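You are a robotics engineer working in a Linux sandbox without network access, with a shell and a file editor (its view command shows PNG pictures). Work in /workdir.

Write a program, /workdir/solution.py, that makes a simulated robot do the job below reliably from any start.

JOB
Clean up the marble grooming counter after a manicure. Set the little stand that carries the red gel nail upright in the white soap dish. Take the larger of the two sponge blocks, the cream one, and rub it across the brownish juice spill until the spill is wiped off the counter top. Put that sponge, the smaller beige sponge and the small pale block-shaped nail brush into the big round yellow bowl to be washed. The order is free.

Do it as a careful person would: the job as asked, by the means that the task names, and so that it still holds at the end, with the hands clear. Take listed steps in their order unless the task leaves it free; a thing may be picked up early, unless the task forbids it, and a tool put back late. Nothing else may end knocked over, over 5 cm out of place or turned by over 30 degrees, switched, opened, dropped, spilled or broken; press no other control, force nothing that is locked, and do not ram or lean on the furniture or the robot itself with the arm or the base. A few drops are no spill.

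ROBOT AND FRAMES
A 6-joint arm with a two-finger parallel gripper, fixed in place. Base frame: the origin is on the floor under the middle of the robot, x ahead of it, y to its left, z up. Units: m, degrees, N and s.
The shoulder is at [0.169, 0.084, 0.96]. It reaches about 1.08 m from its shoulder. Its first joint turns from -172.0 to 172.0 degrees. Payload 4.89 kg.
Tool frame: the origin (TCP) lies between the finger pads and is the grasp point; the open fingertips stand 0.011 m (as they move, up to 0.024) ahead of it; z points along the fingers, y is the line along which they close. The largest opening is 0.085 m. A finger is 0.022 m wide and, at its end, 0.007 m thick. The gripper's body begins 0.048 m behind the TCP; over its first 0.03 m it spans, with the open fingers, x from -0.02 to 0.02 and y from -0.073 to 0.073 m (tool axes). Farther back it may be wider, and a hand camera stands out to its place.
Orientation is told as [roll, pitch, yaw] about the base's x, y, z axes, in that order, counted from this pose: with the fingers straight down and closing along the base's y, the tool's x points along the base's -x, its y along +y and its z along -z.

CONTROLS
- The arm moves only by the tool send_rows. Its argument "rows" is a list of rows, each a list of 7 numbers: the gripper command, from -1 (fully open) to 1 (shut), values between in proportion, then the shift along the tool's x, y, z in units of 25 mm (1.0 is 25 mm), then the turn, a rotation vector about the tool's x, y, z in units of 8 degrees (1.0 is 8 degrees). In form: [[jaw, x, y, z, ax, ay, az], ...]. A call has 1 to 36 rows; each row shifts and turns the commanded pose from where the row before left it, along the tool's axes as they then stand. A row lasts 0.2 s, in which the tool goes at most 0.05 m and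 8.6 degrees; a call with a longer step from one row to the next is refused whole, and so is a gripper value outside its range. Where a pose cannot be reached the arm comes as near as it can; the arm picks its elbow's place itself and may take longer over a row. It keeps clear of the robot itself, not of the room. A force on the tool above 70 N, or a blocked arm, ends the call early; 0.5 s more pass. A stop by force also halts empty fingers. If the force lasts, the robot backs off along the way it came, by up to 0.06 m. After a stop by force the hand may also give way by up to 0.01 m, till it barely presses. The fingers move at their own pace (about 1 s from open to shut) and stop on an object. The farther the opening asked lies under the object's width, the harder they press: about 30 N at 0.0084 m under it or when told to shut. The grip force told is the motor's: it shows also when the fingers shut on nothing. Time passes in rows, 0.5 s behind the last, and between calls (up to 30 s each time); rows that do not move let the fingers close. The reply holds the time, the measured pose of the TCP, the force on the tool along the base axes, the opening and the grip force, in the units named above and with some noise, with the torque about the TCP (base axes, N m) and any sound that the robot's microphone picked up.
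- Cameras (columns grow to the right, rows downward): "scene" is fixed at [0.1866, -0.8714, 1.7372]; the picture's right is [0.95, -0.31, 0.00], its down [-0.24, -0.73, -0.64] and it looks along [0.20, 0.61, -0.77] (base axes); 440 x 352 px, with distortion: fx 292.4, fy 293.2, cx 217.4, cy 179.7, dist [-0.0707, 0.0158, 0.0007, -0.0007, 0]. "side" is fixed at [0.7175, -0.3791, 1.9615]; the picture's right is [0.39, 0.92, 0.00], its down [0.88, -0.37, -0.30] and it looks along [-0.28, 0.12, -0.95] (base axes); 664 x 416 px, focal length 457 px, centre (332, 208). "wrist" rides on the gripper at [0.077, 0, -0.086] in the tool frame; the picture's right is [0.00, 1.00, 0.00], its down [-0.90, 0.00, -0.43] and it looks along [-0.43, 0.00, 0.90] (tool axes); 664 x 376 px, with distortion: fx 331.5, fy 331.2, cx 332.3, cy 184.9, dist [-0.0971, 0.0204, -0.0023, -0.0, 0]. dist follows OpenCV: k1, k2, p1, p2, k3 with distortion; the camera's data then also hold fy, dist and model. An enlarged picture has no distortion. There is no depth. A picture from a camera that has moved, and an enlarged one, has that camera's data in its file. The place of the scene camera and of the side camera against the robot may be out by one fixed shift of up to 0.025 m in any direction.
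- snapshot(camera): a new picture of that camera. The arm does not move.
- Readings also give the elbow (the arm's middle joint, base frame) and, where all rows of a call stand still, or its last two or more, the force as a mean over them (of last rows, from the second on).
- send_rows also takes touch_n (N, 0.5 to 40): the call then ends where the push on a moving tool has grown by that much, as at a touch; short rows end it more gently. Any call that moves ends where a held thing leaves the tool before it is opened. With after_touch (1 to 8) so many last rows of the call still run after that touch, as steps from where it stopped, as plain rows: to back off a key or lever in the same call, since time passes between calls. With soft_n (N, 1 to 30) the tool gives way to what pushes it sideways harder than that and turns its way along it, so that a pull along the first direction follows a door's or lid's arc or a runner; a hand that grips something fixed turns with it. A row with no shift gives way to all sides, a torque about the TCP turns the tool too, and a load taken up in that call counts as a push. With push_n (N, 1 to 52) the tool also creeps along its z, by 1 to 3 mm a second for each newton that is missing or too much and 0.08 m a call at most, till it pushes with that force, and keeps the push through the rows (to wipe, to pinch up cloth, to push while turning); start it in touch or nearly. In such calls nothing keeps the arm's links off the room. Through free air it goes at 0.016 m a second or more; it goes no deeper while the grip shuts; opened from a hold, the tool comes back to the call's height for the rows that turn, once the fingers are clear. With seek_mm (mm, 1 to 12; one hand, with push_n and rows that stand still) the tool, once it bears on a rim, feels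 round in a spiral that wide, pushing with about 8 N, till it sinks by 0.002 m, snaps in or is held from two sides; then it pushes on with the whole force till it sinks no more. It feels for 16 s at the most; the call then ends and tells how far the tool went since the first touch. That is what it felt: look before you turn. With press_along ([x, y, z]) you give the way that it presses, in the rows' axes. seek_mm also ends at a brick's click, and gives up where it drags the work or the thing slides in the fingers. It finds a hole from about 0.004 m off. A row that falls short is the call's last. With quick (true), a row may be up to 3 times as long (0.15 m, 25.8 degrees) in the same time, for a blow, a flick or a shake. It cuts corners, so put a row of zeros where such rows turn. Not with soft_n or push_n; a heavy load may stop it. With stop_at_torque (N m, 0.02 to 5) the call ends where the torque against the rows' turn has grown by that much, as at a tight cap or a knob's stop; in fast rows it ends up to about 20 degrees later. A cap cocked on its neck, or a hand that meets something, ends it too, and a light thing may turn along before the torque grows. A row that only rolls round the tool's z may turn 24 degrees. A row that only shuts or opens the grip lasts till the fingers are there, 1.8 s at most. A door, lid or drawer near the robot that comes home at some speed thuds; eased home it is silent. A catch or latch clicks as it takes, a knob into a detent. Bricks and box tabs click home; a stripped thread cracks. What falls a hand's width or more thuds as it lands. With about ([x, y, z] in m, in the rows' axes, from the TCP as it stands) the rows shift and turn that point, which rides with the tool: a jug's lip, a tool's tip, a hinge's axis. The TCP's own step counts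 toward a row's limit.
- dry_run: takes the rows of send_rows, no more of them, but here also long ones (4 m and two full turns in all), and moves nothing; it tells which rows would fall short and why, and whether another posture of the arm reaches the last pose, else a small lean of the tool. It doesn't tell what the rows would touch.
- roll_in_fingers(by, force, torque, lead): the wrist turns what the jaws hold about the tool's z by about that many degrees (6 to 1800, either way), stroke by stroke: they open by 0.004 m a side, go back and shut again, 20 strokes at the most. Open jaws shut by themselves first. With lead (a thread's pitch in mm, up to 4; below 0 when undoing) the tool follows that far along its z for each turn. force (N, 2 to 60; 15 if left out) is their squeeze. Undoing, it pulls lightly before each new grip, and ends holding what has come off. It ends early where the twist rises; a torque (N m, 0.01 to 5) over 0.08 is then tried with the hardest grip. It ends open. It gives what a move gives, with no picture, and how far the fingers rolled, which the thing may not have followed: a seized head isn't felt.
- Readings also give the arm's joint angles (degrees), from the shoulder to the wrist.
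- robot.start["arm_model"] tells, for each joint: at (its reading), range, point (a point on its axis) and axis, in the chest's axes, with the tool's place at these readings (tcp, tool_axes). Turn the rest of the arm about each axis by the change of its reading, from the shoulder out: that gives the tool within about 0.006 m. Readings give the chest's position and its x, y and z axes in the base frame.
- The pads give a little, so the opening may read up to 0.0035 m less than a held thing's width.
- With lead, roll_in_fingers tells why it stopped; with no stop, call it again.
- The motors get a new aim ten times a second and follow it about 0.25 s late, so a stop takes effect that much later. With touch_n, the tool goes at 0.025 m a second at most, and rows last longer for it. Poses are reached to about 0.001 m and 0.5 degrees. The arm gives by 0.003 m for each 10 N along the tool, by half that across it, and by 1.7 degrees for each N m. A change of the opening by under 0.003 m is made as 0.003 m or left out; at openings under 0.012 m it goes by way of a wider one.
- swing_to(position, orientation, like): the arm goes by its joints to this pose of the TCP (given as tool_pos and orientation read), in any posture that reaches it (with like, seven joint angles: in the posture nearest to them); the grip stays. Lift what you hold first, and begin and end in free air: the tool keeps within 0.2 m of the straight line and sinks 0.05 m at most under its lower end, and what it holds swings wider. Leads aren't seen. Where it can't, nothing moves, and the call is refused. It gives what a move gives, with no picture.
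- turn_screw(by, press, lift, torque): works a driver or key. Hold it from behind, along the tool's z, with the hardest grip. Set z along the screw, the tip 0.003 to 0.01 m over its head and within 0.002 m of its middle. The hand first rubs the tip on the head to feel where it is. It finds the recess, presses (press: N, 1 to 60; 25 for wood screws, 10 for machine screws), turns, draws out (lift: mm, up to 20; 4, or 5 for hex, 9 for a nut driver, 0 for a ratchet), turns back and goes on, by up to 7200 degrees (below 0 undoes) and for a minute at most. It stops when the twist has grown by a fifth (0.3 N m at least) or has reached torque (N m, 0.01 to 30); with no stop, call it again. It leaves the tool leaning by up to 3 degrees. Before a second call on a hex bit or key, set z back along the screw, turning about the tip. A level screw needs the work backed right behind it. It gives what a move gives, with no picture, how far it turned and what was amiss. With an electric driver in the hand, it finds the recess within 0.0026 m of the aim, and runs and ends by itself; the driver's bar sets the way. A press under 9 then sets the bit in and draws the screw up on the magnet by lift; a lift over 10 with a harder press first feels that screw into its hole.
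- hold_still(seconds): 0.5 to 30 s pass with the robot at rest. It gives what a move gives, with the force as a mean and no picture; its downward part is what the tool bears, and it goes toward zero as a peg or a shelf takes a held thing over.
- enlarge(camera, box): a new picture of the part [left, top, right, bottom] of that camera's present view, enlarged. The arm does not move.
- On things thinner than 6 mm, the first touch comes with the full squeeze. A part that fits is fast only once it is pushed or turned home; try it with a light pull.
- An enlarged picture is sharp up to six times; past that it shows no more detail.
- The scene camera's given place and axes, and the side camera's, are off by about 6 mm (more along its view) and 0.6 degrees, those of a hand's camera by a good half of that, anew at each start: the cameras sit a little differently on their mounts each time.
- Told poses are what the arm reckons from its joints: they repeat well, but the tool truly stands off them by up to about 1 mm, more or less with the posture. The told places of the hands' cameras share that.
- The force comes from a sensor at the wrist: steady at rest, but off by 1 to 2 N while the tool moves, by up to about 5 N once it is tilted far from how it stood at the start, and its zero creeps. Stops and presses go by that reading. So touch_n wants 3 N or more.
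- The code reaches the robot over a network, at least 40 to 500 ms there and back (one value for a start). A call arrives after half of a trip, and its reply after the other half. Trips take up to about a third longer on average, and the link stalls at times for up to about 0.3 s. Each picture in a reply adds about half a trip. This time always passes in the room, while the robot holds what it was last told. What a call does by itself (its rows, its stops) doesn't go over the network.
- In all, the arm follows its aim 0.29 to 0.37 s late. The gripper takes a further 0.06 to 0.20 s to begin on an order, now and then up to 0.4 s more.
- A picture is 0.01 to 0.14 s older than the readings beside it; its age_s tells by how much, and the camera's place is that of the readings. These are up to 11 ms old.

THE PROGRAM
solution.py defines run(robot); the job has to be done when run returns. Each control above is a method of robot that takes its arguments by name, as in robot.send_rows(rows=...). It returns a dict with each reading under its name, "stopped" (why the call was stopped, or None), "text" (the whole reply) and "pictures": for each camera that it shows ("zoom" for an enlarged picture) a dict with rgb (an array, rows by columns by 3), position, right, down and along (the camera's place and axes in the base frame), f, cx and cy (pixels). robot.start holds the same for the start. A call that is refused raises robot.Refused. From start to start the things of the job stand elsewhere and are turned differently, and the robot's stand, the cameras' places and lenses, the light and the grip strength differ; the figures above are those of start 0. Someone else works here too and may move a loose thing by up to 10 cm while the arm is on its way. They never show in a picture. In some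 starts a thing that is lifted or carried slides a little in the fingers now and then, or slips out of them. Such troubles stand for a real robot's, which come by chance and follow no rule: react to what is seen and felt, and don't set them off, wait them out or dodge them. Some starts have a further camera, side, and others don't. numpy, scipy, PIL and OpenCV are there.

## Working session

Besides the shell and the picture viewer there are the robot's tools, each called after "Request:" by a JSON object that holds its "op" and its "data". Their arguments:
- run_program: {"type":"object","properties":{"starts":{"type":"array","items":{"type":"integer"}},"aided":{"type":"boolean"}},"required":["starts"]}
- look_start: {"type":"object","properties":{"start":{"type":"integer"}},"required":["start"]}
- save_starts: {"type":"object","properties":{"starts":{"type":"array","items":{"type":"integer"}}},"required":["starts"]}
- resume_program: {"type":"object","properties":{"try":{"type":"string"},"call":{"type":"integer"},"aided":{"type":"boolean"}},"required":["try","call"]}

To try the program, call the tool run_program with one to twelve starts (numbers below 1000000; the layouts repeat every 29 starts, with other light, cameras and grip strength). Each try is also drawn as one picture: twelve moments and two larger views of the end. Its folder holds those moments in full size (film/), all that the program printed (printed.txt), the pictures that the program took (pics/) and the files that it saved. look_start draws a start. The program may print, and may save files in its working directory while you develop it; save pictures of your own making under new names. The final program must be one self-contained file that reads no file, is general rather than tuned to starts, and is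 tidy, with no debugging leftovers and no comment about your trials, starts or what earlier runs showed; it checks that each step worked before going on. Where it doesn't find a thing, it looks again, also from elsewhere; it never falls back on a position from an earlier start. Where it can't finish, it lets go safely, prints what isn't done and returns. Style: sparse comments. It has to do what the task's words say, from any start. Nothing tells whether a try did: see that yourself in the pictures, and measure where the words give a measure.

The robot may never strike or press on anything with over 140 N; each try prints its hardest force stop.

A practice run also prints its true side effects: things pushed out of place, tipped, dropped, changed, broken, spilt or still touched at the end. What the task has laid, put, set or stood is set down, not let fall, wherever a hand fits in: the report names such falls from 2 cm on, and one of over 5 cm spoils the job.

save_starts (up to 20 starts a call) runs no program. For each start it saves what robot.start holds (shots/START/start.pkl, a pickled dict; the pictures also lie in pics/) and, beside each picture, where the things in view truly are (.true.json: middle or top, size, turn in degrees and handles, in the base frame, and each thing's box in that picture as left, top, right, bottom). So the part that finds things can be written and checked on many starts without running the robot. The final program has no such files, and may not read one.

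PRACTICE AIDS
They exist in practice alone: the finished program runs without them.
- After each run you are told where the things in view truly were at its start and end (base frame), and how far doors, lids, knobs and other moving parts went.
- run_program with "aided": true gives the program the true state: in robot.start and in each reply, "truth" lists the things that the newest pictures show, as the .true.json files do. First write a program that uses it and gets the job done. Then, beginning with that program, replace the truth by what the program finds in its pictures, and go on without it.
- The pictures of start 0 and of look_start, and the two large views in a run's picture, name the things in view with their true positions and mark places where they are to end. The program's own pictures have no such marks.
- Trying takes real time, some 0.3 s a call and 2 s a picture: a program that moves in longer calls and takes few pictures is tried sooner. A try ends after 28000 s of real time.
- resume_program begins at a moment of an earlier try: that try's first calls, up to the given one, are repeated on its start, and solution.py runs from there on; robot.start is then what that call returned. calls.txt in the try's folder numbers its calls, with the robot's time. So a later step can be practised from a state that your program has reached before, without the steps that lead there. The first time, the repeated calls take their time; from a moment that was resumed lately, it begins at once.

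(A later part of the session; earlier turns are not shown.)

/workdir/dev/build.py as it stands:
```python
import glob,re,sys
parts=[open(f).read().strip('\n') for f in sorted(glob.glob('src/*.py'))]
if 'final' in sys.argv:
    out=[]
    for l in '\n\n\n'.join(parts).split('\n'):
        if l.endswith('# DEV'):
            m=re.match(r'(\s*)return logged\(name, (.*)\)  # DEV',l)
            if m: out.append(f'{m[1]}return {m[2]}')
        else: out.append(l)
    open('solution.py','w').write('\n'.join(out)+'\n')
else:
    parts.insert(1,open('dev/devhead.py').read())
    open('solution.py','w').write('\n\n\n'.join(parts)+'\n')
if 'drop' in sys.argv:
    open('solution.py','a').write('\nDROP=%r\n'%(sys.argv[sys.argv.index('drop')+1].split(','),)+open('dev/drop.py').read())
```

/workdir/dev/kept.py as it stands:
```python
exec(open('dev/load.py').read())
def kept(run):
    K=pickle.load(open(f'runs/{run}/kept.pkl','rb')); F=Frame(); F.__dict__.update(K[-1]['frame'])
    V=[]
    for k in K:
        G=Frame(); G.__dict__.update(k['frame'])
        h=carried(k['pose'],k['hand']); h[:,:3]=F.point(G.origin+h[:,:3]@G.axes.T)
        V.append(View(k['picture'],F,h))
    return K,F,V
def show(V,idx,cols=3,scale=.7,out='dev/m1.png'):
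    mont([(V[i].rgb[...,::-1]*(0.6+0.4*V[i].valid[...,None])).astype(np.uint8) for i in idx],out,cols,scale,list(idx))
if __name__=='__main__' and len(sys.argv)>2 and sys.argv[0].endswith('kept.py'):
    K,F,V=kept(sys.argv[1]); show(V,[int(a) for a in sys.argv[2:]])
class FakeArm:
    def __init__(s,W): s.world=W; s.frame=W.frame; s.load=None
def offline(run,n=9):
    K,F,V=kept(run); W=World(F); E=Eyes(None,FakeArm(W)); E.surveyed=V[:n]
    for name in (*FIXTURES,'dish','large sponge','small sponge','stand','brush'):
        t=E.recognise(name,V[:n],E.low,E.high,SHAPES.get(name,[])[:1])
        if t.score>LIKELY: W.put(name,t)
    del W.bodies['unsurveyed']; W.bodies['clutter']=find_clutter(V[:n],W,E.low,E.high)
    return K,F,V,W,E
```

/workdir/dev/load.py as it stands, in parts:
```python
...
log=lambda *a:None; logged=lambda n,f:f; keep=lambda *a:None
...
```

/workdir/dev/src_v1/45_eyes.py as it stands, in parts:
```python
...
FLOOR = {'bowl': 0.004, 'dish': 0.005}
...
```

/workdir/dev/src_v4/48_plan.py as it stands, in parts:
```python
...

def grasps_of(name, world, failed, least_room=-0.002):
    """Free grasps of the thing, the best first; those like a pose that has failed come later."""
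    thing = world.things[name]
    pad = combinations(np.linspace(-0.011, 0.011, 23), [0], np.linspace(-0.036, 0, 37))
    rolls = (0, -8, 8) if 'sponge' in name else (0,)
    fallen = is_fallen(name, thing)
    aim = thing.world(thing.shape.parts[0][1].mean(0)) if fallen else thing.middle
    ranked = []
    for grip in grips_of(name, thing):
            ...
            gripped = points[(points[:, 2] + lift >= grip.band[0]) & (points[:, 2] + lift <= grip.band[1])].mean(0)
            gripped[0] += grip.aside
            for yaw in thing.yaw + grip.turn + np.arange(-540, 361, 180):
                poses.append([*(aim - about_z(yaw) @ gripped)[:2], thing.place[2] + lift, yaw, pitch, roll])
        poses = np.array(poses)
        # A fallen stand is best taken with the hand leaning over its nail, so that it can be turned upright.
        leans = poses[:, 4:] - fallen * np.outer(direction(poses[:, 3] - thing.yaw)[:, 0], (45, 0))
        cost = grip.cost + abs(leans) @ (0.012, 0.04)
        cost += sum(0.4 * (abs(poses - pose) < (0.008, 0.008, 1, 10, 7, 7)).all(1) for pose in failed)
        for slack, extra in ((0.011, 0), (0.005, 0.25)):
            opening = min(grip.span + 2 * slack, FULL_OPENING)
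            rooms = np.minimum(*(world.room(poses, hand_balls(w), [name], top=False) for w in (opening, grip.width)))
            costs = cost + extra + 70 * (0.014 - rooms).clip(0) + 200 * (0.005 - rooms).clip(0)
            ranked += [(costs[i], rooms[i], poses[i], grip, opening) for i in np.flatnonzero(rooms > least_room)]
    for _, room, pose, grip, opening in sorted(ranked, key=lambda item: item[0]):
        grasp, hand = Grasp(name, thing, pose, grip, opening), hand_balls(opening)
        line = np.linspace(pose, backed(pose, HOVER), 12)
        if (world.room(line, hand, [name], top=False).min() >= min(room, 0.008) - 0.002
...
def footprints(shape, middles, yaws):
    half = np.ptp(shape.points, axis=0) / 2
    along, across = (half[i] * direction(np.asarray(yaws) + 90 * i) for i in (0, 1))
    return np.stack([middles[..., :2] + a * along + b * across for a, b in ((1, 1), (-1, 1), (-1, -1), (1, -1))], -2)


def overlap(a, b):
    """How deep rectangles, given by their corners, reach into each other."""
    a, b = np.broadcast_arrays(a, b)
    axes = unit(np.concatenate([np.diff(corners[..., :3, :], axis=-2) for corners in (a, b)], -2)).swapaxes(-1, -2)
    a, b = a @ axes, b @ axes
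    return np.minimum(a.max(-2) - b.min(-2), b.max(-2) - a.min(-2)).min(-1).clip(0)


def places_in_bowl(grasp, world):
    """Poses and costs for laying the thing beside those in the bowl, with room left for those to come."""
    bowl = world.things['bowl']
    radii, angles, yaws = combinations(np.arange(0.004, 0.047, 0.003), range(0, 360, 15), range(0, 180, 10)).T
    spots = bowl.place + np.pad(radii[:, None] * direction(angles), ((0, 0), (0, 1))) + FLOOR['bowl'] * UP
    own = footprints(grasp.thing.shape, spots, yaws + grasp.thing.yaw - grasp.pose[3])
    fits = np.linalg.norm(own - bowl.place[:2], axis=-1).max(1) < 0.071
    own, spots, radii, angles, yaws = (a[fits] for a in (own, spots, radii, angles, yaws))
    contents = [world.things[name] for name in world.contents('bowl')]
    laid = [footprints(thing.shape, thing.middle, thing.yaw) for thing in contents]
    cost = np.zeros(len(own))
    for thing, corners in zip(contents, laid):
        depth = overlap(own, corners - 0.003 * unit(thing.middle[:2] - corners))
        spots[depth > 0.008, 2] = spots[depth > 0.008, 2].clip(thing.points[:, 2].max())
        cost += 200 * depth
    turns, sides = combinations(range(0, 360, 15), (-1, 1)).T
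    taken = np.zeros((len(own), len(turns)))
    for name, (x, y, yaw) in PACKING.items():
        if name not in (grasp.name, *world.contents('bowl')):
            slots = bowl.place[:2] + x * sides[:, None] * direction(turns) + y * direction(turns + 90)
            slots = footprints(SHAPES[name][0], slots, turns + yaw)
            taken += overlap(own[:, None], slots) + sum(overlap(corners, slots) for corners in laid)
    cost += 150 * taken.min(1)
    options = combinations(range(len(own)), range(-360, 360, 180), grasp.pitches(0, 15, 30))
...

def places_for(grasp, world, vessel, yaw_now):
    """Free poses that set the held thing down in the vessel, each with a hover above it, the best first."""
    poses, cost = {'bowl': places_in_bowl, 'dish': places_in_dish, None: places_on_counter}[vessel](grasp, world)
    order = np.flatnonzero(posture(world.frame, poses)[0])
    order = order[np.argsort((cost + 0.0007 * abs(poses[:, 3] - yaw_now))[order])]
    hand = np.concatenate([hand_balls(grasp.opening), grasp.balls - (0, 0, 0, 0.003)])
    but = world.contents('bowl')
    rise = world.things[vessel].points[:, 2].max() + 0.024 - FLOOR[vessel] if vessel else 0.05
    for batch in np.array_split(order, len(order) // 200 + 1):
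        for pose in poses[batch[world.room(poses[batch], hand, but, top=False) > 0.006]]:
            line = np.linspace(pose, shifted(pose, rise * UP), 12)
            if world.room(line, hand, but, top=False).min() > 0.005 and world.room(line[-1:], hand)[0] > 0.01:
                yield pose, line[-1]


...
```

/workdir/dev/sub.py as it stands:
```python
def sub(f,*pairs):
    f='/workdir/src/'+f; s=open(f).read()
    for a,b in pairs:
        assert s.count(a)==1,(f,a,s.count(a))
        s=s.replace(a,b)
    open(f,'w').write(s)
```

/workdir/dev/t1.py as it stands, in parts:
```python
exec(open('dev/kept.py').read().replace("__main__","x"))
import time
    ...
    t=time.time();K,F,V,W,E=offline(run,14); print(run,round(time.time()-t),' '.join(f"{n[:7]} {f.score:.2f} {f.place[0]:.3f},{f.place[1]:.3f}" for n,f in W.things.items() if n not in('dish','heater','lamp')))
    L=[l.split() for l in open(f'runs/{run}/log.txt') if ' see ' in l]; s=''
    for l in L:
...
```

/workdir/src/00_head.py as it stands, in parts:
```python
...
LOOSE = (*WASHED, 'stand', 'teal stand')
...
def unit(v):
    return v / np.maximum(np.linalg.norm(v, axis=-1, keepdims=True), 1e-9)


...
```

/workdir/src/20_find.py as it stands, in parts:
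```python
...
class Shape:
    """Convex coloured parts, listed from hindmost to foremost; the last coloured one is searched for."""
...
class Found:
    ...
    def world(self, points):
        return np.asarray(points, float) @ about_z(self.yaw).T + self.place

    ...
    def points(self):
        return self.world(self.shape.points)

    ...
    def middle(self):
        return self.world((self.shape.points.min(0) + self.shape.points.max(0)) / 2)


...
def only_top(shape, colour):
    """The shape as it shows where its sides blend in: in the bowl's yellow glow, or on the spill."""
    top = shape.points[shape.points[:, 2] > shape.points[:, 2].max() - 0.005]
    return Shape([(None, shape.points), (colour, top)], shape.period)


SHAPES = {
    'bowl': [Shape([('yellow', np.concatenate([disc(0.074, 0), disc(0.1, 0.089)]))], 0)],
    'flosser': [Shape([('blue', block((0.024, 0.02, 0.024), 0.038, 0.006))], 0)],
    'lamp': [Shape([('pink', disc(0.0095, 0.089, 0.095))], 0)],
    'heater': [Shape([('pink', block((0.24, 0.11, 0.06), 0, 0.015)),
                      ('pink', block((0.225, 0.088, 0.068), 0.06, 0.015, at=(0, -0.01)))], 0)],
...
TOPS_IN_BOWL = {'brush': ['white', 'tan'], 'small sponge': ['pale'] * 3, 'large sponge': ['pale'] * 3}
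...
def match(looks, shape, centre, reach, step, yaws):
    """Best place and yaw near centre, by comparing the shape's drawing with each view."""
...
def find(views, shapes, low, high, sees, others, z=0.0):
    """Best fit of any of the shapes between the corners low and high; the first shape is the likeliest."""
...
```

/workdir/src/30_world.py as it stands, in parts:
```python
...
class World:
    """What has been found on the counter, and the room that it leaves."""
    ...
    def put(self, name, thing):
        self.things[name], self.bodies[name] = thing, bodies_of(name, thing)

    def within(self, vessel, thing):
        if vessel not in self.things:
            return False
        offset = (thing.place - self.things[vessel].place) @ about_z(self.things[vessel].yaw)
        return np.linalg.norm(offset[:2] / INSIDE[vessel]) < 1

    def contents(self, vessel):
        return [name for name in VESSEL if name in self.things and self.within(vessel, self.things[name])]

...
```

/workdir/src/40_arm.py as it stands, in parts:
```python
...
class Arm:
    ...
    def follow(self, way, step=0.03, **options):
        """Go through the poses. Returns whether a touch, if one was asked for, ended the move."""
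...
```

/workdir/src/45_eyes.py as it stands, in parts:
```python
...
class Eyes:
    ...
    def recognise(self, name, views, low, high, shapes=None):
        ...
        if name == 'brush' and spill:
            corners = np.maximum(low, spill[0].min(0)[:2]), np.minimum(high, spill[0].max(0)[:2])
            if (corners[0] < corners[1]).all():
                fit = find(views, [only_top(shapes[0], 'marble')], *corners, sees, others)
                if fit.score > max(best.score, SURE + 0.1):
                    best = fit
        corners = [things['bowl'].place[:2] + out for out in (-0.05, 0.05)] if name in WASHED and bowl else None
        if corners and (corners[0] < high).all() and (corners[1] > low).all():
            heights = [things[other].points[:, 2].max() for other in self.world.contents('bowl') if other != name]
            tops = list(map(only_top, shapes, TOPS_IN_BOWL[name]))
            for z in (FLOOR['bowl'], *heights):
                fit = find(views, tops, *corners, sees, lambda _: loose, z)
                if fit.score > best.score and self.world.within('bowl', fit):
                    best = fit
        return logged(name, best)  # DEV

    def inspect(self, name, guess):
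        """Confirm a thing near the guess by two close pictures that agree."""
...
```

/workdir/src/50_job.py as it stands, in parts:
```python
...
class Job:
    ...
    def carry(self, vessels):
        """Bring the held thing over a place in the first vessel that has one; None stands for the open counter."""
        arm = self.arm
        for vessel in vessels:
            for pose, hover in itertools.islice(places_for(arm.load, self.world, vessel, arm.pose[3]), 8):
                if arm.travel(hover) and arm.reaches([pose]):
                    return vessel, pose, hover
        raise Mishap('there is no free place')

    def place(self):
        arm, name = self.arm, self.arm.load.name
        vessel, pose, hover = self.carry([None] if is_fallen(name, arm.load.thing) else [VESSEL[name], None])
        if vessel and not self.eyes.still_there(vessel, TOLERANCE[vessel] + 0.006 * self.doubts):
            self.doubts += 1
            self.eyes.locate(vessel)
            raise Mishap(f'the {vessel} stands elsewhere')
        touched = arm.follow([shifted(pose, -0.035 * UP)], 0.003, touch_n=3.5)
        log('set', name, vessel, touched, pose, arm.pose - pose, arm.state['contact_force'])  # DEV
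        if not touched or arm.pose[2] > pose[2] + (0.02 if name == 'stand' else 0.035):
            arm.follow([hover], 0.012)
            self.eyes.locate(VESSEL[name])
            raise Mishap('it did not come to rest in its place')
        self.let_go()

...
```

```bash
cd /workdir && cat > dev/t25.py <<'E'
import sys
exec(open('dev/kept.py').read())
import glob,re
from multiprocessing import Pool
def job(run):
    out=[]
    K,F,V=kept(run)
    L=open(f'runs/{run}/log.txt').read().splitlines()
    for n,l in enumerate(L):
        m=re.match(r'\s*\d+ set (brush|small sponge|large sponge) bowl True \[\s*(\S+)\s+(\S+)',l)
        if not m: continue
        name=m[1]; at=np.array([float(m[2]),float(m[3]),0])
        idx=[int(x.split()[2]) for x in L[n:] if x.split()[1]=='pic'][:2]
        if len(idx)<2: continue
        T=K[idx[0]]['things']
        W=World(F); E=Eyes(None,FakeArm(W)); del W.bodies['unsurveyed']
        for k,(p,y) in T.items():
            if k in SHAPES and k!=name: W.put(k,Found(SHAPES[k][0],p,y,1))
        loose=[W.things[o].points for o in LOOSE if o in W.things]
        sees=lambda v,p: True
        c=[W.things['bowl'].place[:2]+o for o in (-.05,.05)]
        row=f'{run} {name:12s} {idx}'
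        col=TOPS_IN_BOWL[name][0]
        s=SHAPES[name][0]
        var={'top':only_top(s,col)}
        for z in (0.004,0.017):
            f=find([V[i] for i in idx],[var['top']],*c,sees,lambda _:loose,z)
            row+=f' | z{z} {f.score:.2f} d={1000*np.linalg.norm((f.place-at)[:2]):.0f}'
        if 'sponge' in name:
            for h in (0.012,0.03):
                sh=Shape([(None,s.points),(col,np.concatenate([p:=s.points[s.points[:,2]>s.points[:,2].max()-0.0075], p*(1,1,0)+(0,0,max(s.points[:,2].max()-h,0.004))]))],180)
                f=find([V[i] for i in idx],[sh],*c,sees,lambda _:loose,0.004)
                row+=f' | h{h} {f.score:.2f} d={1000*np.linalg.norm((f.place-at)[:2]):.0f}'
        out.append(row)
    return out
runs=[r.split('/')[1] for r in sorted(glob.glob('runs/026_*/kept.pkl')+glob.glob('runs/019_*/kept.pkl')+glob.glob('runs/018_*/kept.pkl'))]
with Pool(4) as p:
    R=sum(p.map(job,runs),[])
for nm in ('brush','small','large'):
    for r in R:
        if nm in r: print(r)
E
nproc; time python dev/t25.py; python dev/kept.py 026_start27 24 25 18
```

```text
2
018_start15 brush        [18, 19] | z0.004 0.86 d=1 | z0.017 0.59 d=5
018_start29 brush        [21, 22] | z0.004 0.90 d=4 | z0.017 0.62 d=3
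018_start32 brush        [18, 19] | z0.004 0.88 d=4 | z0.017 0.59 d=8
018_start34 brush        [24, 25] | z0.004 0.90 d=2 | z0.017 0.62 d=1
018_start35 brush        [18, 19] | z0.004 0.90 d=4 | z0.017 0.66 d=8
018_start38 brush        [18, 19] | z0.004 0.91 d=4 | z0.017 0.68 d=6
018_start39 brush        [23, 24] | z0.004 0.90 d=3 | z0.017 0.70 d=5
018_start41 brush        [18, 19] | z0.004 0.87 d=8 | z0.017 0.56 d=12
019_start35 brush        [18, 19] | z0.004 0.89 d=2 | z0.017 0.64 d=4
019_start36 brush        [18, 19] | z0.004 0.91 d=2 | z0.017 0.59 d=5
019_start37 brush        [18, 19] | z0.004 0.87 d=3 | z0.017 0.61 d=4
019_start40 brush        [18, 19] | z0.004 0.86 d=2 | z0.017 0.61 d=5
019_start42 brush        [18, 19] | z0.004 0.92 d=1 | z0.017 0.68 d=3
019_start43 brush        [18, 19] | z0.004 0.90 d=3 | z0.017 0.58 d=5
019_start45 brush        [18, 19] | z0.004 0.92 d=3 | z0.017 0.66 d=5
019_start47 brush        [18, 19] | z0.004 0.89 d=5 | z0.017 0.59 d=5
026_start143 brush        [18, 19] | z0.004 0.88 d=1 | z0.017 0.70 d=3
026_start20 brush        [18, 19] | z0.004 0.88 d=3 | z0.017 0.69 d=3
026_start22 brush        [18, 19] | z0.004 0.88 d=2 | z0.017 0.68 d=4
026_start24 brush        [18, 19] | z0.004 0.85 d=2 | z0.017 0.59 d=6
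026_start27 brush        [18, 19] | z0.004 0.89 d=1 | z0.017 0.73 d=4
026_start51 brush        [31, 32] | z0.004 0.89 d=1 | z0.017 0.66 d=3
026_start56 brush        [18, 19] | z0.004 0.90 d=2 | z0.017 0.65 d=3
026_start85 brush        [18, 19] | z0.004 0.88 d=2 | z0.017 0.63 d=5
018_start15 small sponge [24, 25] | z0.004 0.75 d=3 | z0.017 0.68 d=6 | h0.012 0.89 d=3 | h0.03 0.85 d=3
018_start29 small sponge [27, 28] | z0.004 0.80 d=4 | z0.017 0.79 d=7 | h0.012 0.90 d=4 | h0.03 0.88 d=4
018_start32 small sponge [24, 25] | z0.004 0.58 d=3 | z0.017 0.62 d=6 | h0.012 0.58 d=1 | h0.03 0.54 d=1
018_start34 small sponge [30, 31] | z0.004 0.78 d=7 | z0.017 0.67 d=7 | h0.012 0.84 d=8 | h0.03 0.80 d=8
018_start35 small sponge [24, 25] | z0.004 0.78 d=1 | z0.017 0.76 d=2 | h0.012 0.92 d=2 | h0.03 0.89 d=1
018_start38 small sponge [24, 25] | z0.004 0.85 d=2 | z0.017 0.72 d=4 | h0.012 0.86 d=2 | h0.03 0.81 d=2
018_start39 small sponge [29, 30] | z0.004 0.63 d=5 | z0.017 0.62 d=6 | h0.012 0.87 d=6 | h0.03 0.87 d=6
018_start41 small sponge [24, 25] | z0.004 0.69 d=3 | z0.017 0.61 d=8 | h0.012 0.93 d=2 | h0.03 0.90 d=2
019_start35 small sponge [24, 25] | z0.004 0.81 d=2 | z0.017 0.76 d=2 | h0.012 0.90 d=2 | h0.03 0.88 d=2
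019_start36 small sponge [27, 28] | z0.004 0.79 d=6 | z0.017 0.67 d=7 | h0.012 0.88 d=7 | h0.03 0.84 d=7
019_start37 small sponge [24, 25] | z0.004 0.63 d=3 | z0.017 0.59 d=5 | h0.012 0.70 d=2 | h0.03 0.68 d=2
019_start40 small sponge [24, 25] | z0.004 0.64 d=4 | z0.017 0.51 d=6 | h0.012 0.56 d=4 | h0.03 0.53 d=5
019_start42 small sponge [24, 25] | z0.004 0.79 d=5 | z0.017 0.68 d=3 | h0.012 0.88 d=6 | h0.03 0.83 d=7
019_start43 small sponge [24, 25] | z0.004 0.82 d=6 | z0.017 0.77 d=5 | h0.012 0.89 d=6 | h0.03 0.87 d=6
019_start45 small sponge [24, 25] | z0.004 0.74 d=8 | z0.017 0.67 d=8 | h0.012 0.92 d=8 | h0.03 0.87 d=7
019_start47 small sponge [27, 28] | z0.004 0.80 d=8 | z0.017 0.64 d=8 | h0.012 0.88 d=8 | h0.03 0.84 d=9
026_start143 small sponge [24, 25] | z0.004 0.77 d=2 | z0.017 0.77 d=1 | h0.012 0.92 d=2 | h0.03 0.90 d=2
026_start20 small sponge [24, 25] | z0.004 0.81 d=1 | z0.017 0.76 d=5 | h0.012 0.86 d=2 | h0.03 0.81 d=2
026_start22 small sponge [24, 25] | z0.004 0.72 d=4 | z0.017 0.72 d=6 | h0.012 0.92 d=2 | h0.03 0.89 d=1
026_start24 small sponge [24, 25] | z0.004 0.82 d=4 | z0.017 0.76 d=3 | h0.012 0.83 d=3 | h0.03 0.81 d=4
026_start27 small sponge [24, 25] | z0.004 0.57 d=2 | z0.017 0.59 d=4 | h0.012 0.63 d=1 | h0.03 0.60 d=1
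026_start51 small sponge [37, 38] | z0.004 0.70 d=5 | z0.017 0.71 d=6 | h0.012 0.93 d=4 | h0.03 0.90 d=3
026_start56 small sponge [24, 25] | z0.004 0.78 d=1 | z0.017 0.76 d=3 | h0.012 0.92 d=1 | h0.03 0.90 d=1
026_start85 small sponge [24, 25] | z0.004 0.67 d=1 | z0.017 0.66 d=4 | h0.012 0.93 d=2 | h0.03 0.91 d=2
018_start15 large sponge [41, 42] | z0.004 0.82 d=4 | z0.017 0.77 d=7 | h0.012 0.74 d=2 | h0.03 0.72 d=2
018_start29 large sponge [46, 47] | z0.004 0.85 d=3 | z0.017 0.82 d=1 | h0.012 0.83 d=4 | h0.03 0.80 d=5
018_start32 large sponge [44, 45] | z0.004 0.82 d=8 | z0.017 0.77 d=10 | h0.012 0.95 d=7 | h0.03 0.94 d=6
018_start34 large sponge [51, 52] | z0.004 0.76 d=3 | z0.017 0.73 d=2 | h0.012 0.75 d=2 | h0.03 0.73 d=2
018_start35 large sponge [54, 55] | z0.004 0.83 d=2 | z0.017 0.79 d=4 | h0.012 0.89 d=1 | h0.03 0.87 d=1
018_start38 large sponge [45, 46] | z0.004 0.91 d=5 | z0.017 0.85 d=7 | h0.012 0.91 d=4 | h0.03 0.88 d=4
018_start39 large sponge [53, 54] | z0.004 0.76 d=4 | z0.017 0.74 d=6 | h0.012 0.76 d=4 | h0.03 0.73 d=5
018_start41 large sponge [40, 41] | z0.004 0.83 d=0 | z0.017 0.78 d=3 | h0.012 0.87 d=1 | h0.03 0.85 d=1
019_start35 large sponge [41, 42] | z0.004 0.87 d=3 | z0.017 0.81 d=3 | h0.012 0.91 d=4 | h0.03 0.89 d=5
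019_start36 large sponge [44, 45] | z0.004 0.75 d=5 | z0.017 0.75 d=2 | h0.012 0.79 d=6 | h0.03 0.77 d=9
019_start37 large sponge [40, 41] | z0.004 0.83 d=6 | z0.017 0.75 d=7 | h0.012 0.92 d=5 | h0.03 0.90 d=4
019_start40 large sponge [41, 42] | z0.004 0.80 d=7 | z0.017 0.76 d=8 | h0.012 0.95 d=5 | h0.03 0.94 d=5
019_start42 large sponge [41, 42] | z0.004 0.88 d=5 | z0.017 0.82 d=7 | h0.012 0.93 d=3 | h0.03 0.90 d=3
019_start43 large sponge [41, 42] | z0.004 0.87 d=5 | z0.017 0.82 d=1 | h0.012 0.88 d=6 | h0.03 0.86 d=6
019_start45 large sponge [41, 42] | z0.004 0.69 d=2 | z0.017 0.66 d=8 | h0.012 0.70 d=7 | h0.03 0.69 d=11
019_start47 large sponge [44, 45] | z0.004 0.88 d=2 | z0.017 0.83 d=5 | h0.012 0.92 d=1 | h0.03 0.90 d=1
026_start20 large sponge [40, 41] | z0.004 0.85 d=3 | z0.017 0.78 d=7 | h0.012 0.92 d=2 | h0.03 0.91 d=2
026_start22 large sponge [40, 41] | z0.004 0.85 d=8 | z0.017 0.80 d=8 | h0.012 0.92 d=8 | h0.03 0.90 d=8
026_start24 large sponge [41, 42] | z0.004 0.87 d=9 | z0.017 0.80 d=7 | h0.012 0.87 d=8 | h0.03 0.83 d=8
026_start51 large sponge [53, 54] | z0.004 0.86 d=2 | z0.017 0.80 d=6 | h0.012 0.78 d=0 | h0.03 0.76 d=1
026_start56 large sponge [40, 41] | z0.004 0.90 d=2 | z0.017 0.83 d=5 | h0.012 0.93 d=1 | h0.03 0.91 d=1
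026_start85 large sponge [40, 41] | z0.004 0.87 d=2 | z0.017 0.80 d=5 | h0.012 0.85 d=1 | h0.03 0.82 d=1
real	1m14.032s
user	2m21.456s
sys	0m1.860s
```

View /workdir/dev/m1.png

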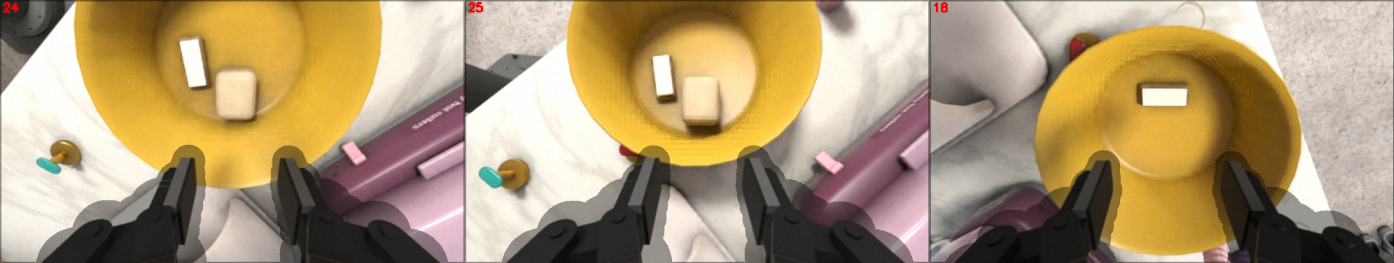

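```bash
cd /workdir && cp -r src dev/src_v5 && cat dev/sub.py && python - <<'E'
exec(open('dev/sub.py').read())
sub('20_find.py',("""shape.points[:, 2] > shape.points[:, 2].max() - 0.005]""","""shape.points[:, 2] > 0.7 * shape.points[:, 2].max()]"""))
sub('45_eyes.py',("""            heights = [things[other].points[:, 2].max() for other in self.world.contents('bowl') if other != name]
            tops = list(map(only_top, shapes, TOPS_IN_BOWL[name]))
            for z in (FLOOR['bowl'], *heights):
                fit = find(views, tops, *corners, sees, lambda _: loose, z)
                if fit.score > best.score and self.world.within('bowl', fit):
                    best = fit
""","""            tops = list(map(only_top, shapes, TOPS_IN_BOWL[name]))
            for under in (None, *(things[other] for other in self.world.contents('bowl') if other != name)):
                z = under.points[:, 2].max() if under else FLOOR['bowl']
                fit = find(views, tops, *corners, sees, lambda _: loose, z)
                borne = under is None or np.linalg.norm((fit.place - under.place)[:2]) < under.shape.radius
                if fit.score > best.score and borne and self.world.within('bowl', fit):
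                    best = fit
"""))
sub('48_plan.py',("""    contents = [world.things[name] for name in world.contents('bowl')]
    laid = [footprints(thing.shape, thing.middle, thing.yaw) for thing in contents]
    cost = np.zeros(len(own))
    for thing, corners in zip(contents, laid):
        depth = overlap(own, corners - 0.003 * unit(thing.middle[:2] - corners))
        spots[depth > 0.008, 2] = spots[depth > 0.008, 2].clip(thing.points[:, 2].max())
        cost += 200 * depth
""","""    laid = [footprints(thing.shape, thing.middle, thing.yaw) for thing in map(world.things.get, world.contents('bowl'))]
    cost = np.zeros(len(own))
    for corners in laid:
        cost += 200 * overlap(own, corners + 0.003 * unit(corners - corners.mean(0)))
"""),
("""def places_for(grasp, world, vessel, yaw_now):
    \"\"\"Free poses that set the held thing down in the vessel, each with a hover above it, the best first.\"\"\"
    poses, cost = {'bowl': places_in_bowl, 'dish': places_in_dish, None: places_on_counter}[vessel](grasp, world)
""","""def places_for(grasp, world, vessel, yaw_now, failed):
    \"\"\"Free poses that set the held thing on the vessel's floor, each with a hover above it, the best first.\"\"\"
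    poses, cost = {'bowl': places_in_bowl, 'dish': places_in_dish, None: places_on_counter}[vessel](grasp, world)
    cost = cost + 2 * likeness(poses, failed)
"""),
("""        cost += sum(0.4 * (abs(poses - pose) < (0.008, 0.008, 1, 10, 7, 7)).all(1) for pose in failed)
""","""        cost += 0.4 * likeness(poses, failed)
"""),
("""def grasps_of(name,""","""def likeness(poses, others):
    \"\"\"How many of the other poses each pose resembles.\"\"\"
    return sum((abs(poses - pose) < (0.008, 0.008, 1, 10, 7, 7)).all(1) for pose in others)


def grasps_of(name,"""))
E
grep -n "failed_grasps" src/*.py
```

```text
def sub(f,*pairs):
    f='/workdir/src/'+f; s=open(f).read()
    for a,b in pairs:
        assert s.count(a)==1,(f,a,s.count(a))
        s=s.replace(a,b)
    open(f,'w').write(s)
src/50_job.py:16:        self.failed_grasps = []
src/50_job.py:33:        return len(self.failed_grasps) > 2 or next(grasps_of(name, self.world, [], 0.002), None) is None
src/50_job.py:64:        for grasp in itertools.islice(grasps_of(name, self.world, self.failed_grasps), 25):
src/50_job.py:71:        self.failed_grasps.append(grasp.pose)
src/50_job.py:72:        if not self.eyes.still_there(name, 0.003 + 0.001 * len(self.failed_grasps)):
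src/50_job.py:86:        self.failed_grasps.clear()
src/50_job.py:189:        self.failed_grasps, self.doubts = [], 0
```

```bash
cd /workdir && python - <<'E'
exec(open('dev/sub.py').read())
sub('50_job.py',("""        self.failed_grasps = []
        self.doubts""","""        self.failed_grasps, self.failed_places = [], []
        self.doubts"""),
("""            for pose, hover in itertools.islice(places_for(arm.load, self.world, vessel, arm.pose[3]), 8):
""","""            places = places_for(arm.load, self.world, vessel, arm.pose[3], self.failed_places)
            for pose, hover in itertools.islice(places, 8):
"""),
("""        if not touched or arm.pose[2] > pose[2] + (0.02 if name == 'stand' else 0.035):
            arm.follow([hover], 0.012)
""","""        heap = max([0.015, *(self.world.things[other].points[:, 2].max() for other in self.world.contents(vessel))])
        if not touched or arm.pose[2] > pose[2] + heap + (0.005 if name == 'stand' else 0.015):
            self.failed_places.append(pose)
            arm.follow([hover], 0.012)
"""),
("""        self.failed_grasps, self.doubts = [], 0
""","""        self.failed_grasps, self.failed_places, self.doubts = [], [], 0
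"""))
E
python dev/build.py final && python dev/lint.py; python dev/build.py; sed -i "s/for h in (0.012,0.03):/for h in ():/" dev/t25.py; python dev/t25.py | awk '{print}' | cut -c1-100 | grep -v "brush" | awk '{printf "%s %s %s %s %s | ", $1,$2,$8,$9,$12; if(NR%3==0) print ""}'
```

```text
unused def run
undefined []
long [] dev [] 1537
018_start15 small 0.90 d=3 0.81 | 018_start29 small 0.91 d=4 0.80 | 018_start32 small 0.59 d=1 0.63 | 
018_start34 small 0.86 d=8 0.77 | 018_start35 small 0.92 d=1 0.79 | 018_start38 small 0.89 d=2 0.80 | 
018_start39 small 0.83 d=6 0.70 | 018_start41 small 0.90 d=3 0.76 | 019_start35 small 0.91 d=2 0.77 | 
019_start36 small 0.89 d=7 0.81 | 019_start37 small 0.71 d=2 0.67 | 019_start40 small 0.58 d=3 0.49 | 
019_start42 small 0.90 d=6 0.81 | 019_start43 small 0.90 d=6 0.78 | 019_start45 small 0.91 d=8 0.74 | 
019_start47 small 0.89 d=8 0.76 | 026_start143 small 0.92 d=2 0.79 | 026_start20 small 0.89 d=2 0.81 | 
026_start22 small 0.91 d=3 0.76 | 026_start24 small 0.84 d=3 0.76 | 026_start27 small 0.65 d=1 0.65 | 
026_start51 small 0.90 d=4 0.75 | 026_start56 small 0.91 d=1 0.76 | 026_start85 small 0.90 d=0 0.78 | 
018_start15 large 0.75 d=2 0.71 | 018_start29 large 0.84 d=4 0.83 | 018_start32 large 0.94 d=7 0.85 | 
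018_start34 large 0.76 d=2 0.73 | 018_start35 large 0.90 d=1 0.84 | 018_start38 large 0.91 d=4 0.86 | 
018_start39 large 0.76 d=4 0.74 | 018_start41 large 0.87 d=1 0.83 | 019_start35 large 0.91 d=4 0.86 | 
019_start36 large 0.78 d=5 0.76 | 019_start37 large 0.92 d=6 0.83 | 019_start40 large 0.95 d=6 0.86 | 
019_start42 large 0.93 d=3 0.87 | 019_start43 large 0.89 d=5 0.83 | 019_start45 large 0.71 d=6 0.71 | 
019_start47 large 0.93 d=1 0.87 | 026_start20 large 0.93 d=3 0.85 | 026_start22 large 0.93 d=8 0.86 | 
026_start24 large 0.89 d=8 0.81 | 026_start51 large 0.79 d=1 0.74 | 026_start56 large 0.93 d=2 0.87 | 
026_start85 large 0.86 d=1 0.81 | 
```

```bash
cd /workdir && for s in 56 22 51; do echo == $s; grep -E "frame|way|MISHAP|grip |grasp|set |down" runs/026_start$s/log.txt | cut -c1-330; done | head -120
```

```text
== 56
   36 frame 45 [ 0.3366 -0.3366  0.8401] [-0.0008 -0.0022  0.0031 -0.0011  0.0025 -0.0002] 11
   61 frame 45 [ 0.3366 -0.3366  0.8406] [-0.0013 -0.002   0.0028 -0.0011  0.0029 -0.0004] 15
  101 grasp brush [  0.435   -0.025    0.0221 -35.       0.       0.    ] w 0.05 0.072 room 0.01405 0.3
  113 down True [ 0.0003 -0.0004 -0.0072  0.1     0.      0.1   ] rise -0.0009288
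  117 grip 0.0499 32.7
  120   way [0.43, -0.02, 0.09, -34.7, 0.0, -0.1] [0.43, -0.07, 0.17, -34.7, 0.0, -0.1] [0.51, -0.17, 0.13, -34.7, 0.0, -0.1] [0.58, -0.15, 0.13, -30.0, 0.0, 0.0]
  136 set brush bowl True [  0.5795  -0.1502   0.0258 -30.       0.       0.    ] [ 0.0006 -0.0009  0.0009  0.1     0.     -0.1   ] [0.9, 0.5, 1.0]
  158 grasp small sponge [   0.2012   -0.1233    0.0328 -160.        0.        0.    ] w 0.02583 0.063 room 0.03 0
  173 down False [ 0.0002 -0.0014  0.0007 -0.3     0.1     0.    ] rise 0
  175 grip 0.0261 4
  178   way [0.2, -0.12, 0.1, -159.8, -0.2, -0.1] [0.29, -0.17, 0.1, -159.8, -0.2, -0.1] [0.48, -0.17, 0.17, -130.0, -0.2, 0.0] [0.57, -0.1, 0.15, -130.0, -0.2, 0.0]
  194 set small sponge bowl True [   0.5696   -0.1027    0.0379 -130.       -0.2       0.    ] [ 0.0004 -0.0017 -0.0015  0.2    -0.1    -0.1   ] [-0.3, 0.6, 2.8]
  218 grasp stand [   0.4362   -0.163     0.0446 -172.       25.        0.    ] w 0.0132 0.04425 room 0.01215 1.244
  218 grasp stand [   0.4362   -0.163     0.0446 -172.       25.        0.    ] w 0.0132 0.04425 room 0.01215 1.244
  233 down False [0.0006 0.0004 0.     0.2    0.2    0.    ] rise 0
  235 grip 0.0226 32.4
  238   way [0.41, -0.17, 0.11, -172.0, 24.8, -0.2] [0.27, -0.17, 0.1, -172.0, 24.8, -0.2] [-0.0, -0.17, 0.11, -168.0, 25.2, 0.0] [-0.14, -0.08, 0.12, -168.0, 25.2, 0.0]
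  251 set stand dish True [  -0.1401   -0.084     0.0497 -168.       25.2       0.    ] [-0.0003 -0.0004 -0.0014 -0.2     0.4    -0.    ] [-0.3, 0.9, 1.0]
  289 grasp large sponge [-0.0482 -0.4229  0.0317 -5.      0.      0.    ] w 0.03843 0.083 room 0.01107 0.205
  306 down False [-0.      0.0003 -0.0004 -0.     -0.3     0.1   ] rise 0
  308 grip 0.0386 6.4
  310   way [-0.05, -0.42, 0.1, -5.0, -0.3, 0.2] [-0.09, -0.31, 0.13, -12.7, 15.77, -1.85] [-0.03, -0.17, 0.13, -5.0, 0.4, -0.3] [0.01, -0.17, 0.07, -5.0, 0.4, -0.3]
  340   way [0.04, -0.17, 0.08, -4.8, 0.4, -0.0] [0.15, -0.18, 0.13, -24.8, 30.0, 0.0]
  344   way [0.15, -0.18, 0.13, -24.4, 30.1, 0.2] [0.07, -0.16, 0.18, -44.4, 0.0, 0.0]
  348   way [0.07, -0.16, 0.18, -44.4, -0.1, -0.2] [0.18, -0.17, 0.1, -44.4, -0.1, -0.2] [0.41, -0.17, 0.18, -40.0, 0.4, -1.5] [0.53, -0.13, 0.17, -40.0, 0.4, -1.5]
  366 set large sponge bowl True [  0.5287  -0.1331   0.0657 -40.       0.4     -1.4989] [-0.0005  0.     -0.0229 -0.2    -0.      0.2989] [-0.1, 0.0, 2.4]
== 22
   32 frame 45 [ 0.3366 -0.3366  0.8394] [ 0.0027  0.0001  0.0045 -0.0063 -0.0033 -0.0038] 11
   57 frame 45 [ 0.3366 -0.3366  0.8399] [ 0.0021  0.0011  0.0045 -0.0054 -0.003  -0.0036] 15
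   93 grasp brush [   0.1025   -0.0545    0.0249 -159.        0.        0.    ] w 0.024 0.046 room 0.02398 0
  107 down True [ 0.0005  0.0002 -0.0034 -0.2     0.3    -0.3   ] rise -0.0003276
  110 grip 0.024 30.2
  113   way [0.1, -0.05, 0.1, -159.2, -0.1, 0.1] [0.2, -0.17, 0.1, -159.2, -0.1, 0.1] [0.38, -0.17, 0.17, -170.0, -0.1, 6.46] [0.47, -0.15, 0.14, -170.0, -0.1, 6.46]
  128 set brush bowl True [   0.4746   -0.153     0.0297 -170.       -0.1       6.4556] [0.0009 0.0002 0.0004 0.     0.1    0.1444] [0.1, -0.2, -0.1]
  147 grasp small sponge [   0.1502   -0.1238    0.0328 -159.        0.        0.    ] w 0.02583 0.063 room 0.03 0
  162 down False [ 0.0005  0.0006  0.0001 -0.1    -0.1     0.2   ] rise 0
  163 grip 0.0264 3.9
  166   way [0.15, -0.12, 0.1, -159.1, 0.1, -0.1] [0.23, -0.17, 0.1, -159.1, 0.1, -0.1] [0.39, -0.17, 0.17, -170.0, -0.1, -1.66] [0.47, -0.12, 0.15, -170.0, -0.1, -1.66]
  181 set small sponge bowl True [   0.4698   -0.1199    0.0377 -170.       -0.1      -1.6583] [ 0.0007  0.0002 -0.0009  0.2     0.     -0.1417] [-0.3, -0.7, 1.3]
  202 grasp stand [   0.4881   -0.2394    0.0372 -102.       15.        0.    ] w 0.0132 0.0416 room 0.003502 1.564
  202 grasp stand [   0.4881   -0.2394    0.0372 -102.       15.        0.    ] w 0.0132 0.0416 room 0.003502 1.564
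  219 down False [ 0.0002 -0.0004  0.0002  0.2    -0.      0.4   ] rise 0
  221 grip 0.0128 30.4
  224   way [0.48, -0.26, 0.1, -102.0, 15.1, -0.1] [0.15, -0.17, 0.1, -102.0, 15.1, -0.1] [0.13, -0.14, 0.07, -100.06, 12.67, -2.34] [-0.13, -0.12, 0.16, -96.82, 18.85, 4.39] [-0.18, -0.09, 0.11, -102.0, 15.0, 0.0]
  238 set stand dish True [  -0.1811   -0.0853    0.0427 -102.       15.        0.    ] [ 0.0003  0.0004  0.0021 -0.1    -0.1     0.    ] [-0.2, -1.4, 0.7]
  267 grasp large sponge [-0.0996 -0.4234  0.0317 -5.      0.      0.    ] w 0.03843 0.083 room 0.01057 0.24
  280 down False [ 0.0003 -0.     -0.0006 -0.     -0.5     0.3   ] rise 0
  282 grip 0.0384 6.3
  284   way [-0.1, -0.42, 0.1, -5.0, 0.1, -0.1] [-0.14, -0.31, 0.13, -12.7, 15.75, -1.87] [-0.04, -0.23, 0.16, -9.57, -0.26, -1.42] [-0.04, -0.17, 0.07, -5.0, -0.4, 0.2]
  312   way [-0.01, -0.17, 0.07, -5.0, -0.4, 0.8] [0.1, -0.18, 0.13, -25.0, 30.0, 0.0]
  315   way [0.1, -0.18, 0.13, -25.0, 29.8, 0.2] [0.02, -0.16, 0.18, -45.0, 0.0, 0.0]
  318   way [0.02, -0.16, 0.18, -44.7, 0.1, 0.1] [0.14, -0.17, 0.1, -44.7, 0.1, 0.1] [0.4, -0.17, 0.17, -80.0, -0.4, 9.03] [0.52, -0.12, 0.15, -80.0, -0.4, 9.03]
  334 set large sponge bowl True [  0.5231  -0.1231   0.0403 -80.      -0.4      9.0334] [ 0.0004  0.0016 -0.0012 -0.2    -0.1    -0.1334] [0.0, -0.7, 1.6]
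== 51
   31 frame 45.2 [ 0.3305 -0.3425  0.8398] [ 0.0024  0.0001  0.0015  0.001  -0.0014  0.0007] 11
   57 frame 45.2 [ 0.3305 -0.3425  0.8399] [ 0.0021  0.0005  0.0015  0.0015 -0.001   0.0006] 15
  160 grasp brush [   0.1095   -0.0545    0.0249 -160.        0.        0.    ] w 0.024 0.046 room 0.02376 0
  175 down True [-0.0001 -0.0007 -0.0033  0.4     0.1     0.3   ] rise -0.000221
  178 grip 0 17.5
  180 MISHAP brush the grip missed [   0.1088   -0.0544    0.0251 -160.1       0.       -0.2   ] 0.0455 0
  186 grasp brush [   0.1922   -0.0483    0.0249 -161.        0.        0.    ] w 0.024 0.046 room 0.02371 0
  197 down True [ 0.0004 -0.0018 -0.003   0.     -0.2     0.2   ] rise -4.212e-05
  199 grip 0.0241 20.9
  202   way [0.19, -0.05, 0.09, -161.0, 0.1, -0.2] [0.19, -0.17, 0.1, -161.0, 0.1, -0.2] [0.37, -0.17, 0.17, -160.0, 0.2, 6.46] [0.46, -0.17, 0.14, -160.0, 0.2, 6.46] [0.54, -0.14, 0.14, -160.0, 0.2, 6.46]
  218 set brush bowl True [   0.5431   -0.1376    0.0297 -160.        0.2       6.4556] [-0.0001  0.0008  0.0003 -0.2    -0.1     0.1444] [0.1, -0.2, 0.8]
  238 grasp small sponge [   0.1572   -0.1238    0.0328 -160.        0.        0.    ] w 0.02583 0.063 room 0.03 0
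  254 down False [-0.      0.0003 -0.0002  0.1     0.      0.1   ] rise 0
  257 grip 0.0259 3.8
  259   way [0.16, -0.12, 0.1, -159.9, 0.0, 0.2] [0.25, -0.17, 0.1, -159.9, 0.0, 0.2] [0.44, -0.17, 0.17, -160.0, -0.1, -1.66] [0.53, -0.11, 0.15, -160.0, -0.1, -1.66]
  275 set small sponge bowl True [   0.5326   -0.1064    0.0376 -160.       -0.1      -1.6583] [-0.001   0.0011 -0.0019  0.1     0.3     0.0583] [0.5, 0.0, 2.2]
  297 grasp stand [  0.4943  -0.242    0.0375  64.     -20.       0.    ] w 0.0132 0.04425 room 0.004142 1.597
  297 grasp stand [  0.4943  -0.242    0.0375  64.     -20.       0.    ] w 0.0132 0.04425 room 0.004142 1.597
  318 down False [-0.0005 -0.      0.001   0.2    -0.2     0.3   ] rise 0
  320 grip 0.0129 21
  322   way [0.48, -0.26, 0.1, 63.7, -20.0, 0.1] [0.13, -0.11, 0.08, 53.79, -23.21, -0.76] [-0.09, -0.19, 0.1, 31.79, -17.23, 7.91] [-0.18, -0.08, 0.11, 33.0, -20.2, 0.0]
  336 set stand dish True [ -0.1759  -0.0842   0.0436  33.     -20.2      0.    ] [ 0.0007 -0.0007 -0.001   0.2     0.     -0.1   ] [1.4, 0.1, 1.4]
  364 grasp large sponge [-0.0928 -0.4229  0.0317 -5.      0.      0.    ] w 0.03843 0.083 room 0.01107 0.205
  380 down False [ 0.0002  0.0004 -0.0006 -0.3     0.      0.    ] rise 0
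  382 grip 0.0388 6.5
  385   way [-0.09, -0.42, 0.1, -4.8, 0.1, -0.2] [-0.13, -0.31, 0.13, -12.5, 15.79, -1.97] [-0.03, -0.23, 0.16, -9.37, -0.18, -1.52] [-0.04, -0.17, 0.07, -4.8, -0.3, 0.1]
  412   way [-0.0, -0.17, 0.08, -4.5, -0.3, 0.6] [0.11, -0.18, 0.13, -24.5, 30.0, 0.0]
  415   way [0.11, -0.18, 0.13, -24.4, 29.7, -0.1] [0.02, -0.16, 0.18, -44.4, 0.0, 0.0]
  418   way [0.02, -0.16, 0.18, -44.5, 0.2, 0.0] [0.14, -0.17, 0.1, -44.5, 0.2, 0.0] [0.25, -0.17, 0.1, -70.0, -0.3, -9.03] [0.37, -0.17, 0.18, -70.0, -0.3, -9.03] [0.49, -0.14, 0.15, -70.0, -0.3, -9.03]
  434 set large sponge bowl True [  0.487   -0.1355   0.0402 -70.      -0.3     -9.0334] [ 0.0014 -0.0016  0.0001 -0.     -0.2     0.0334] [-1.1, 0.6, 2.0]
```

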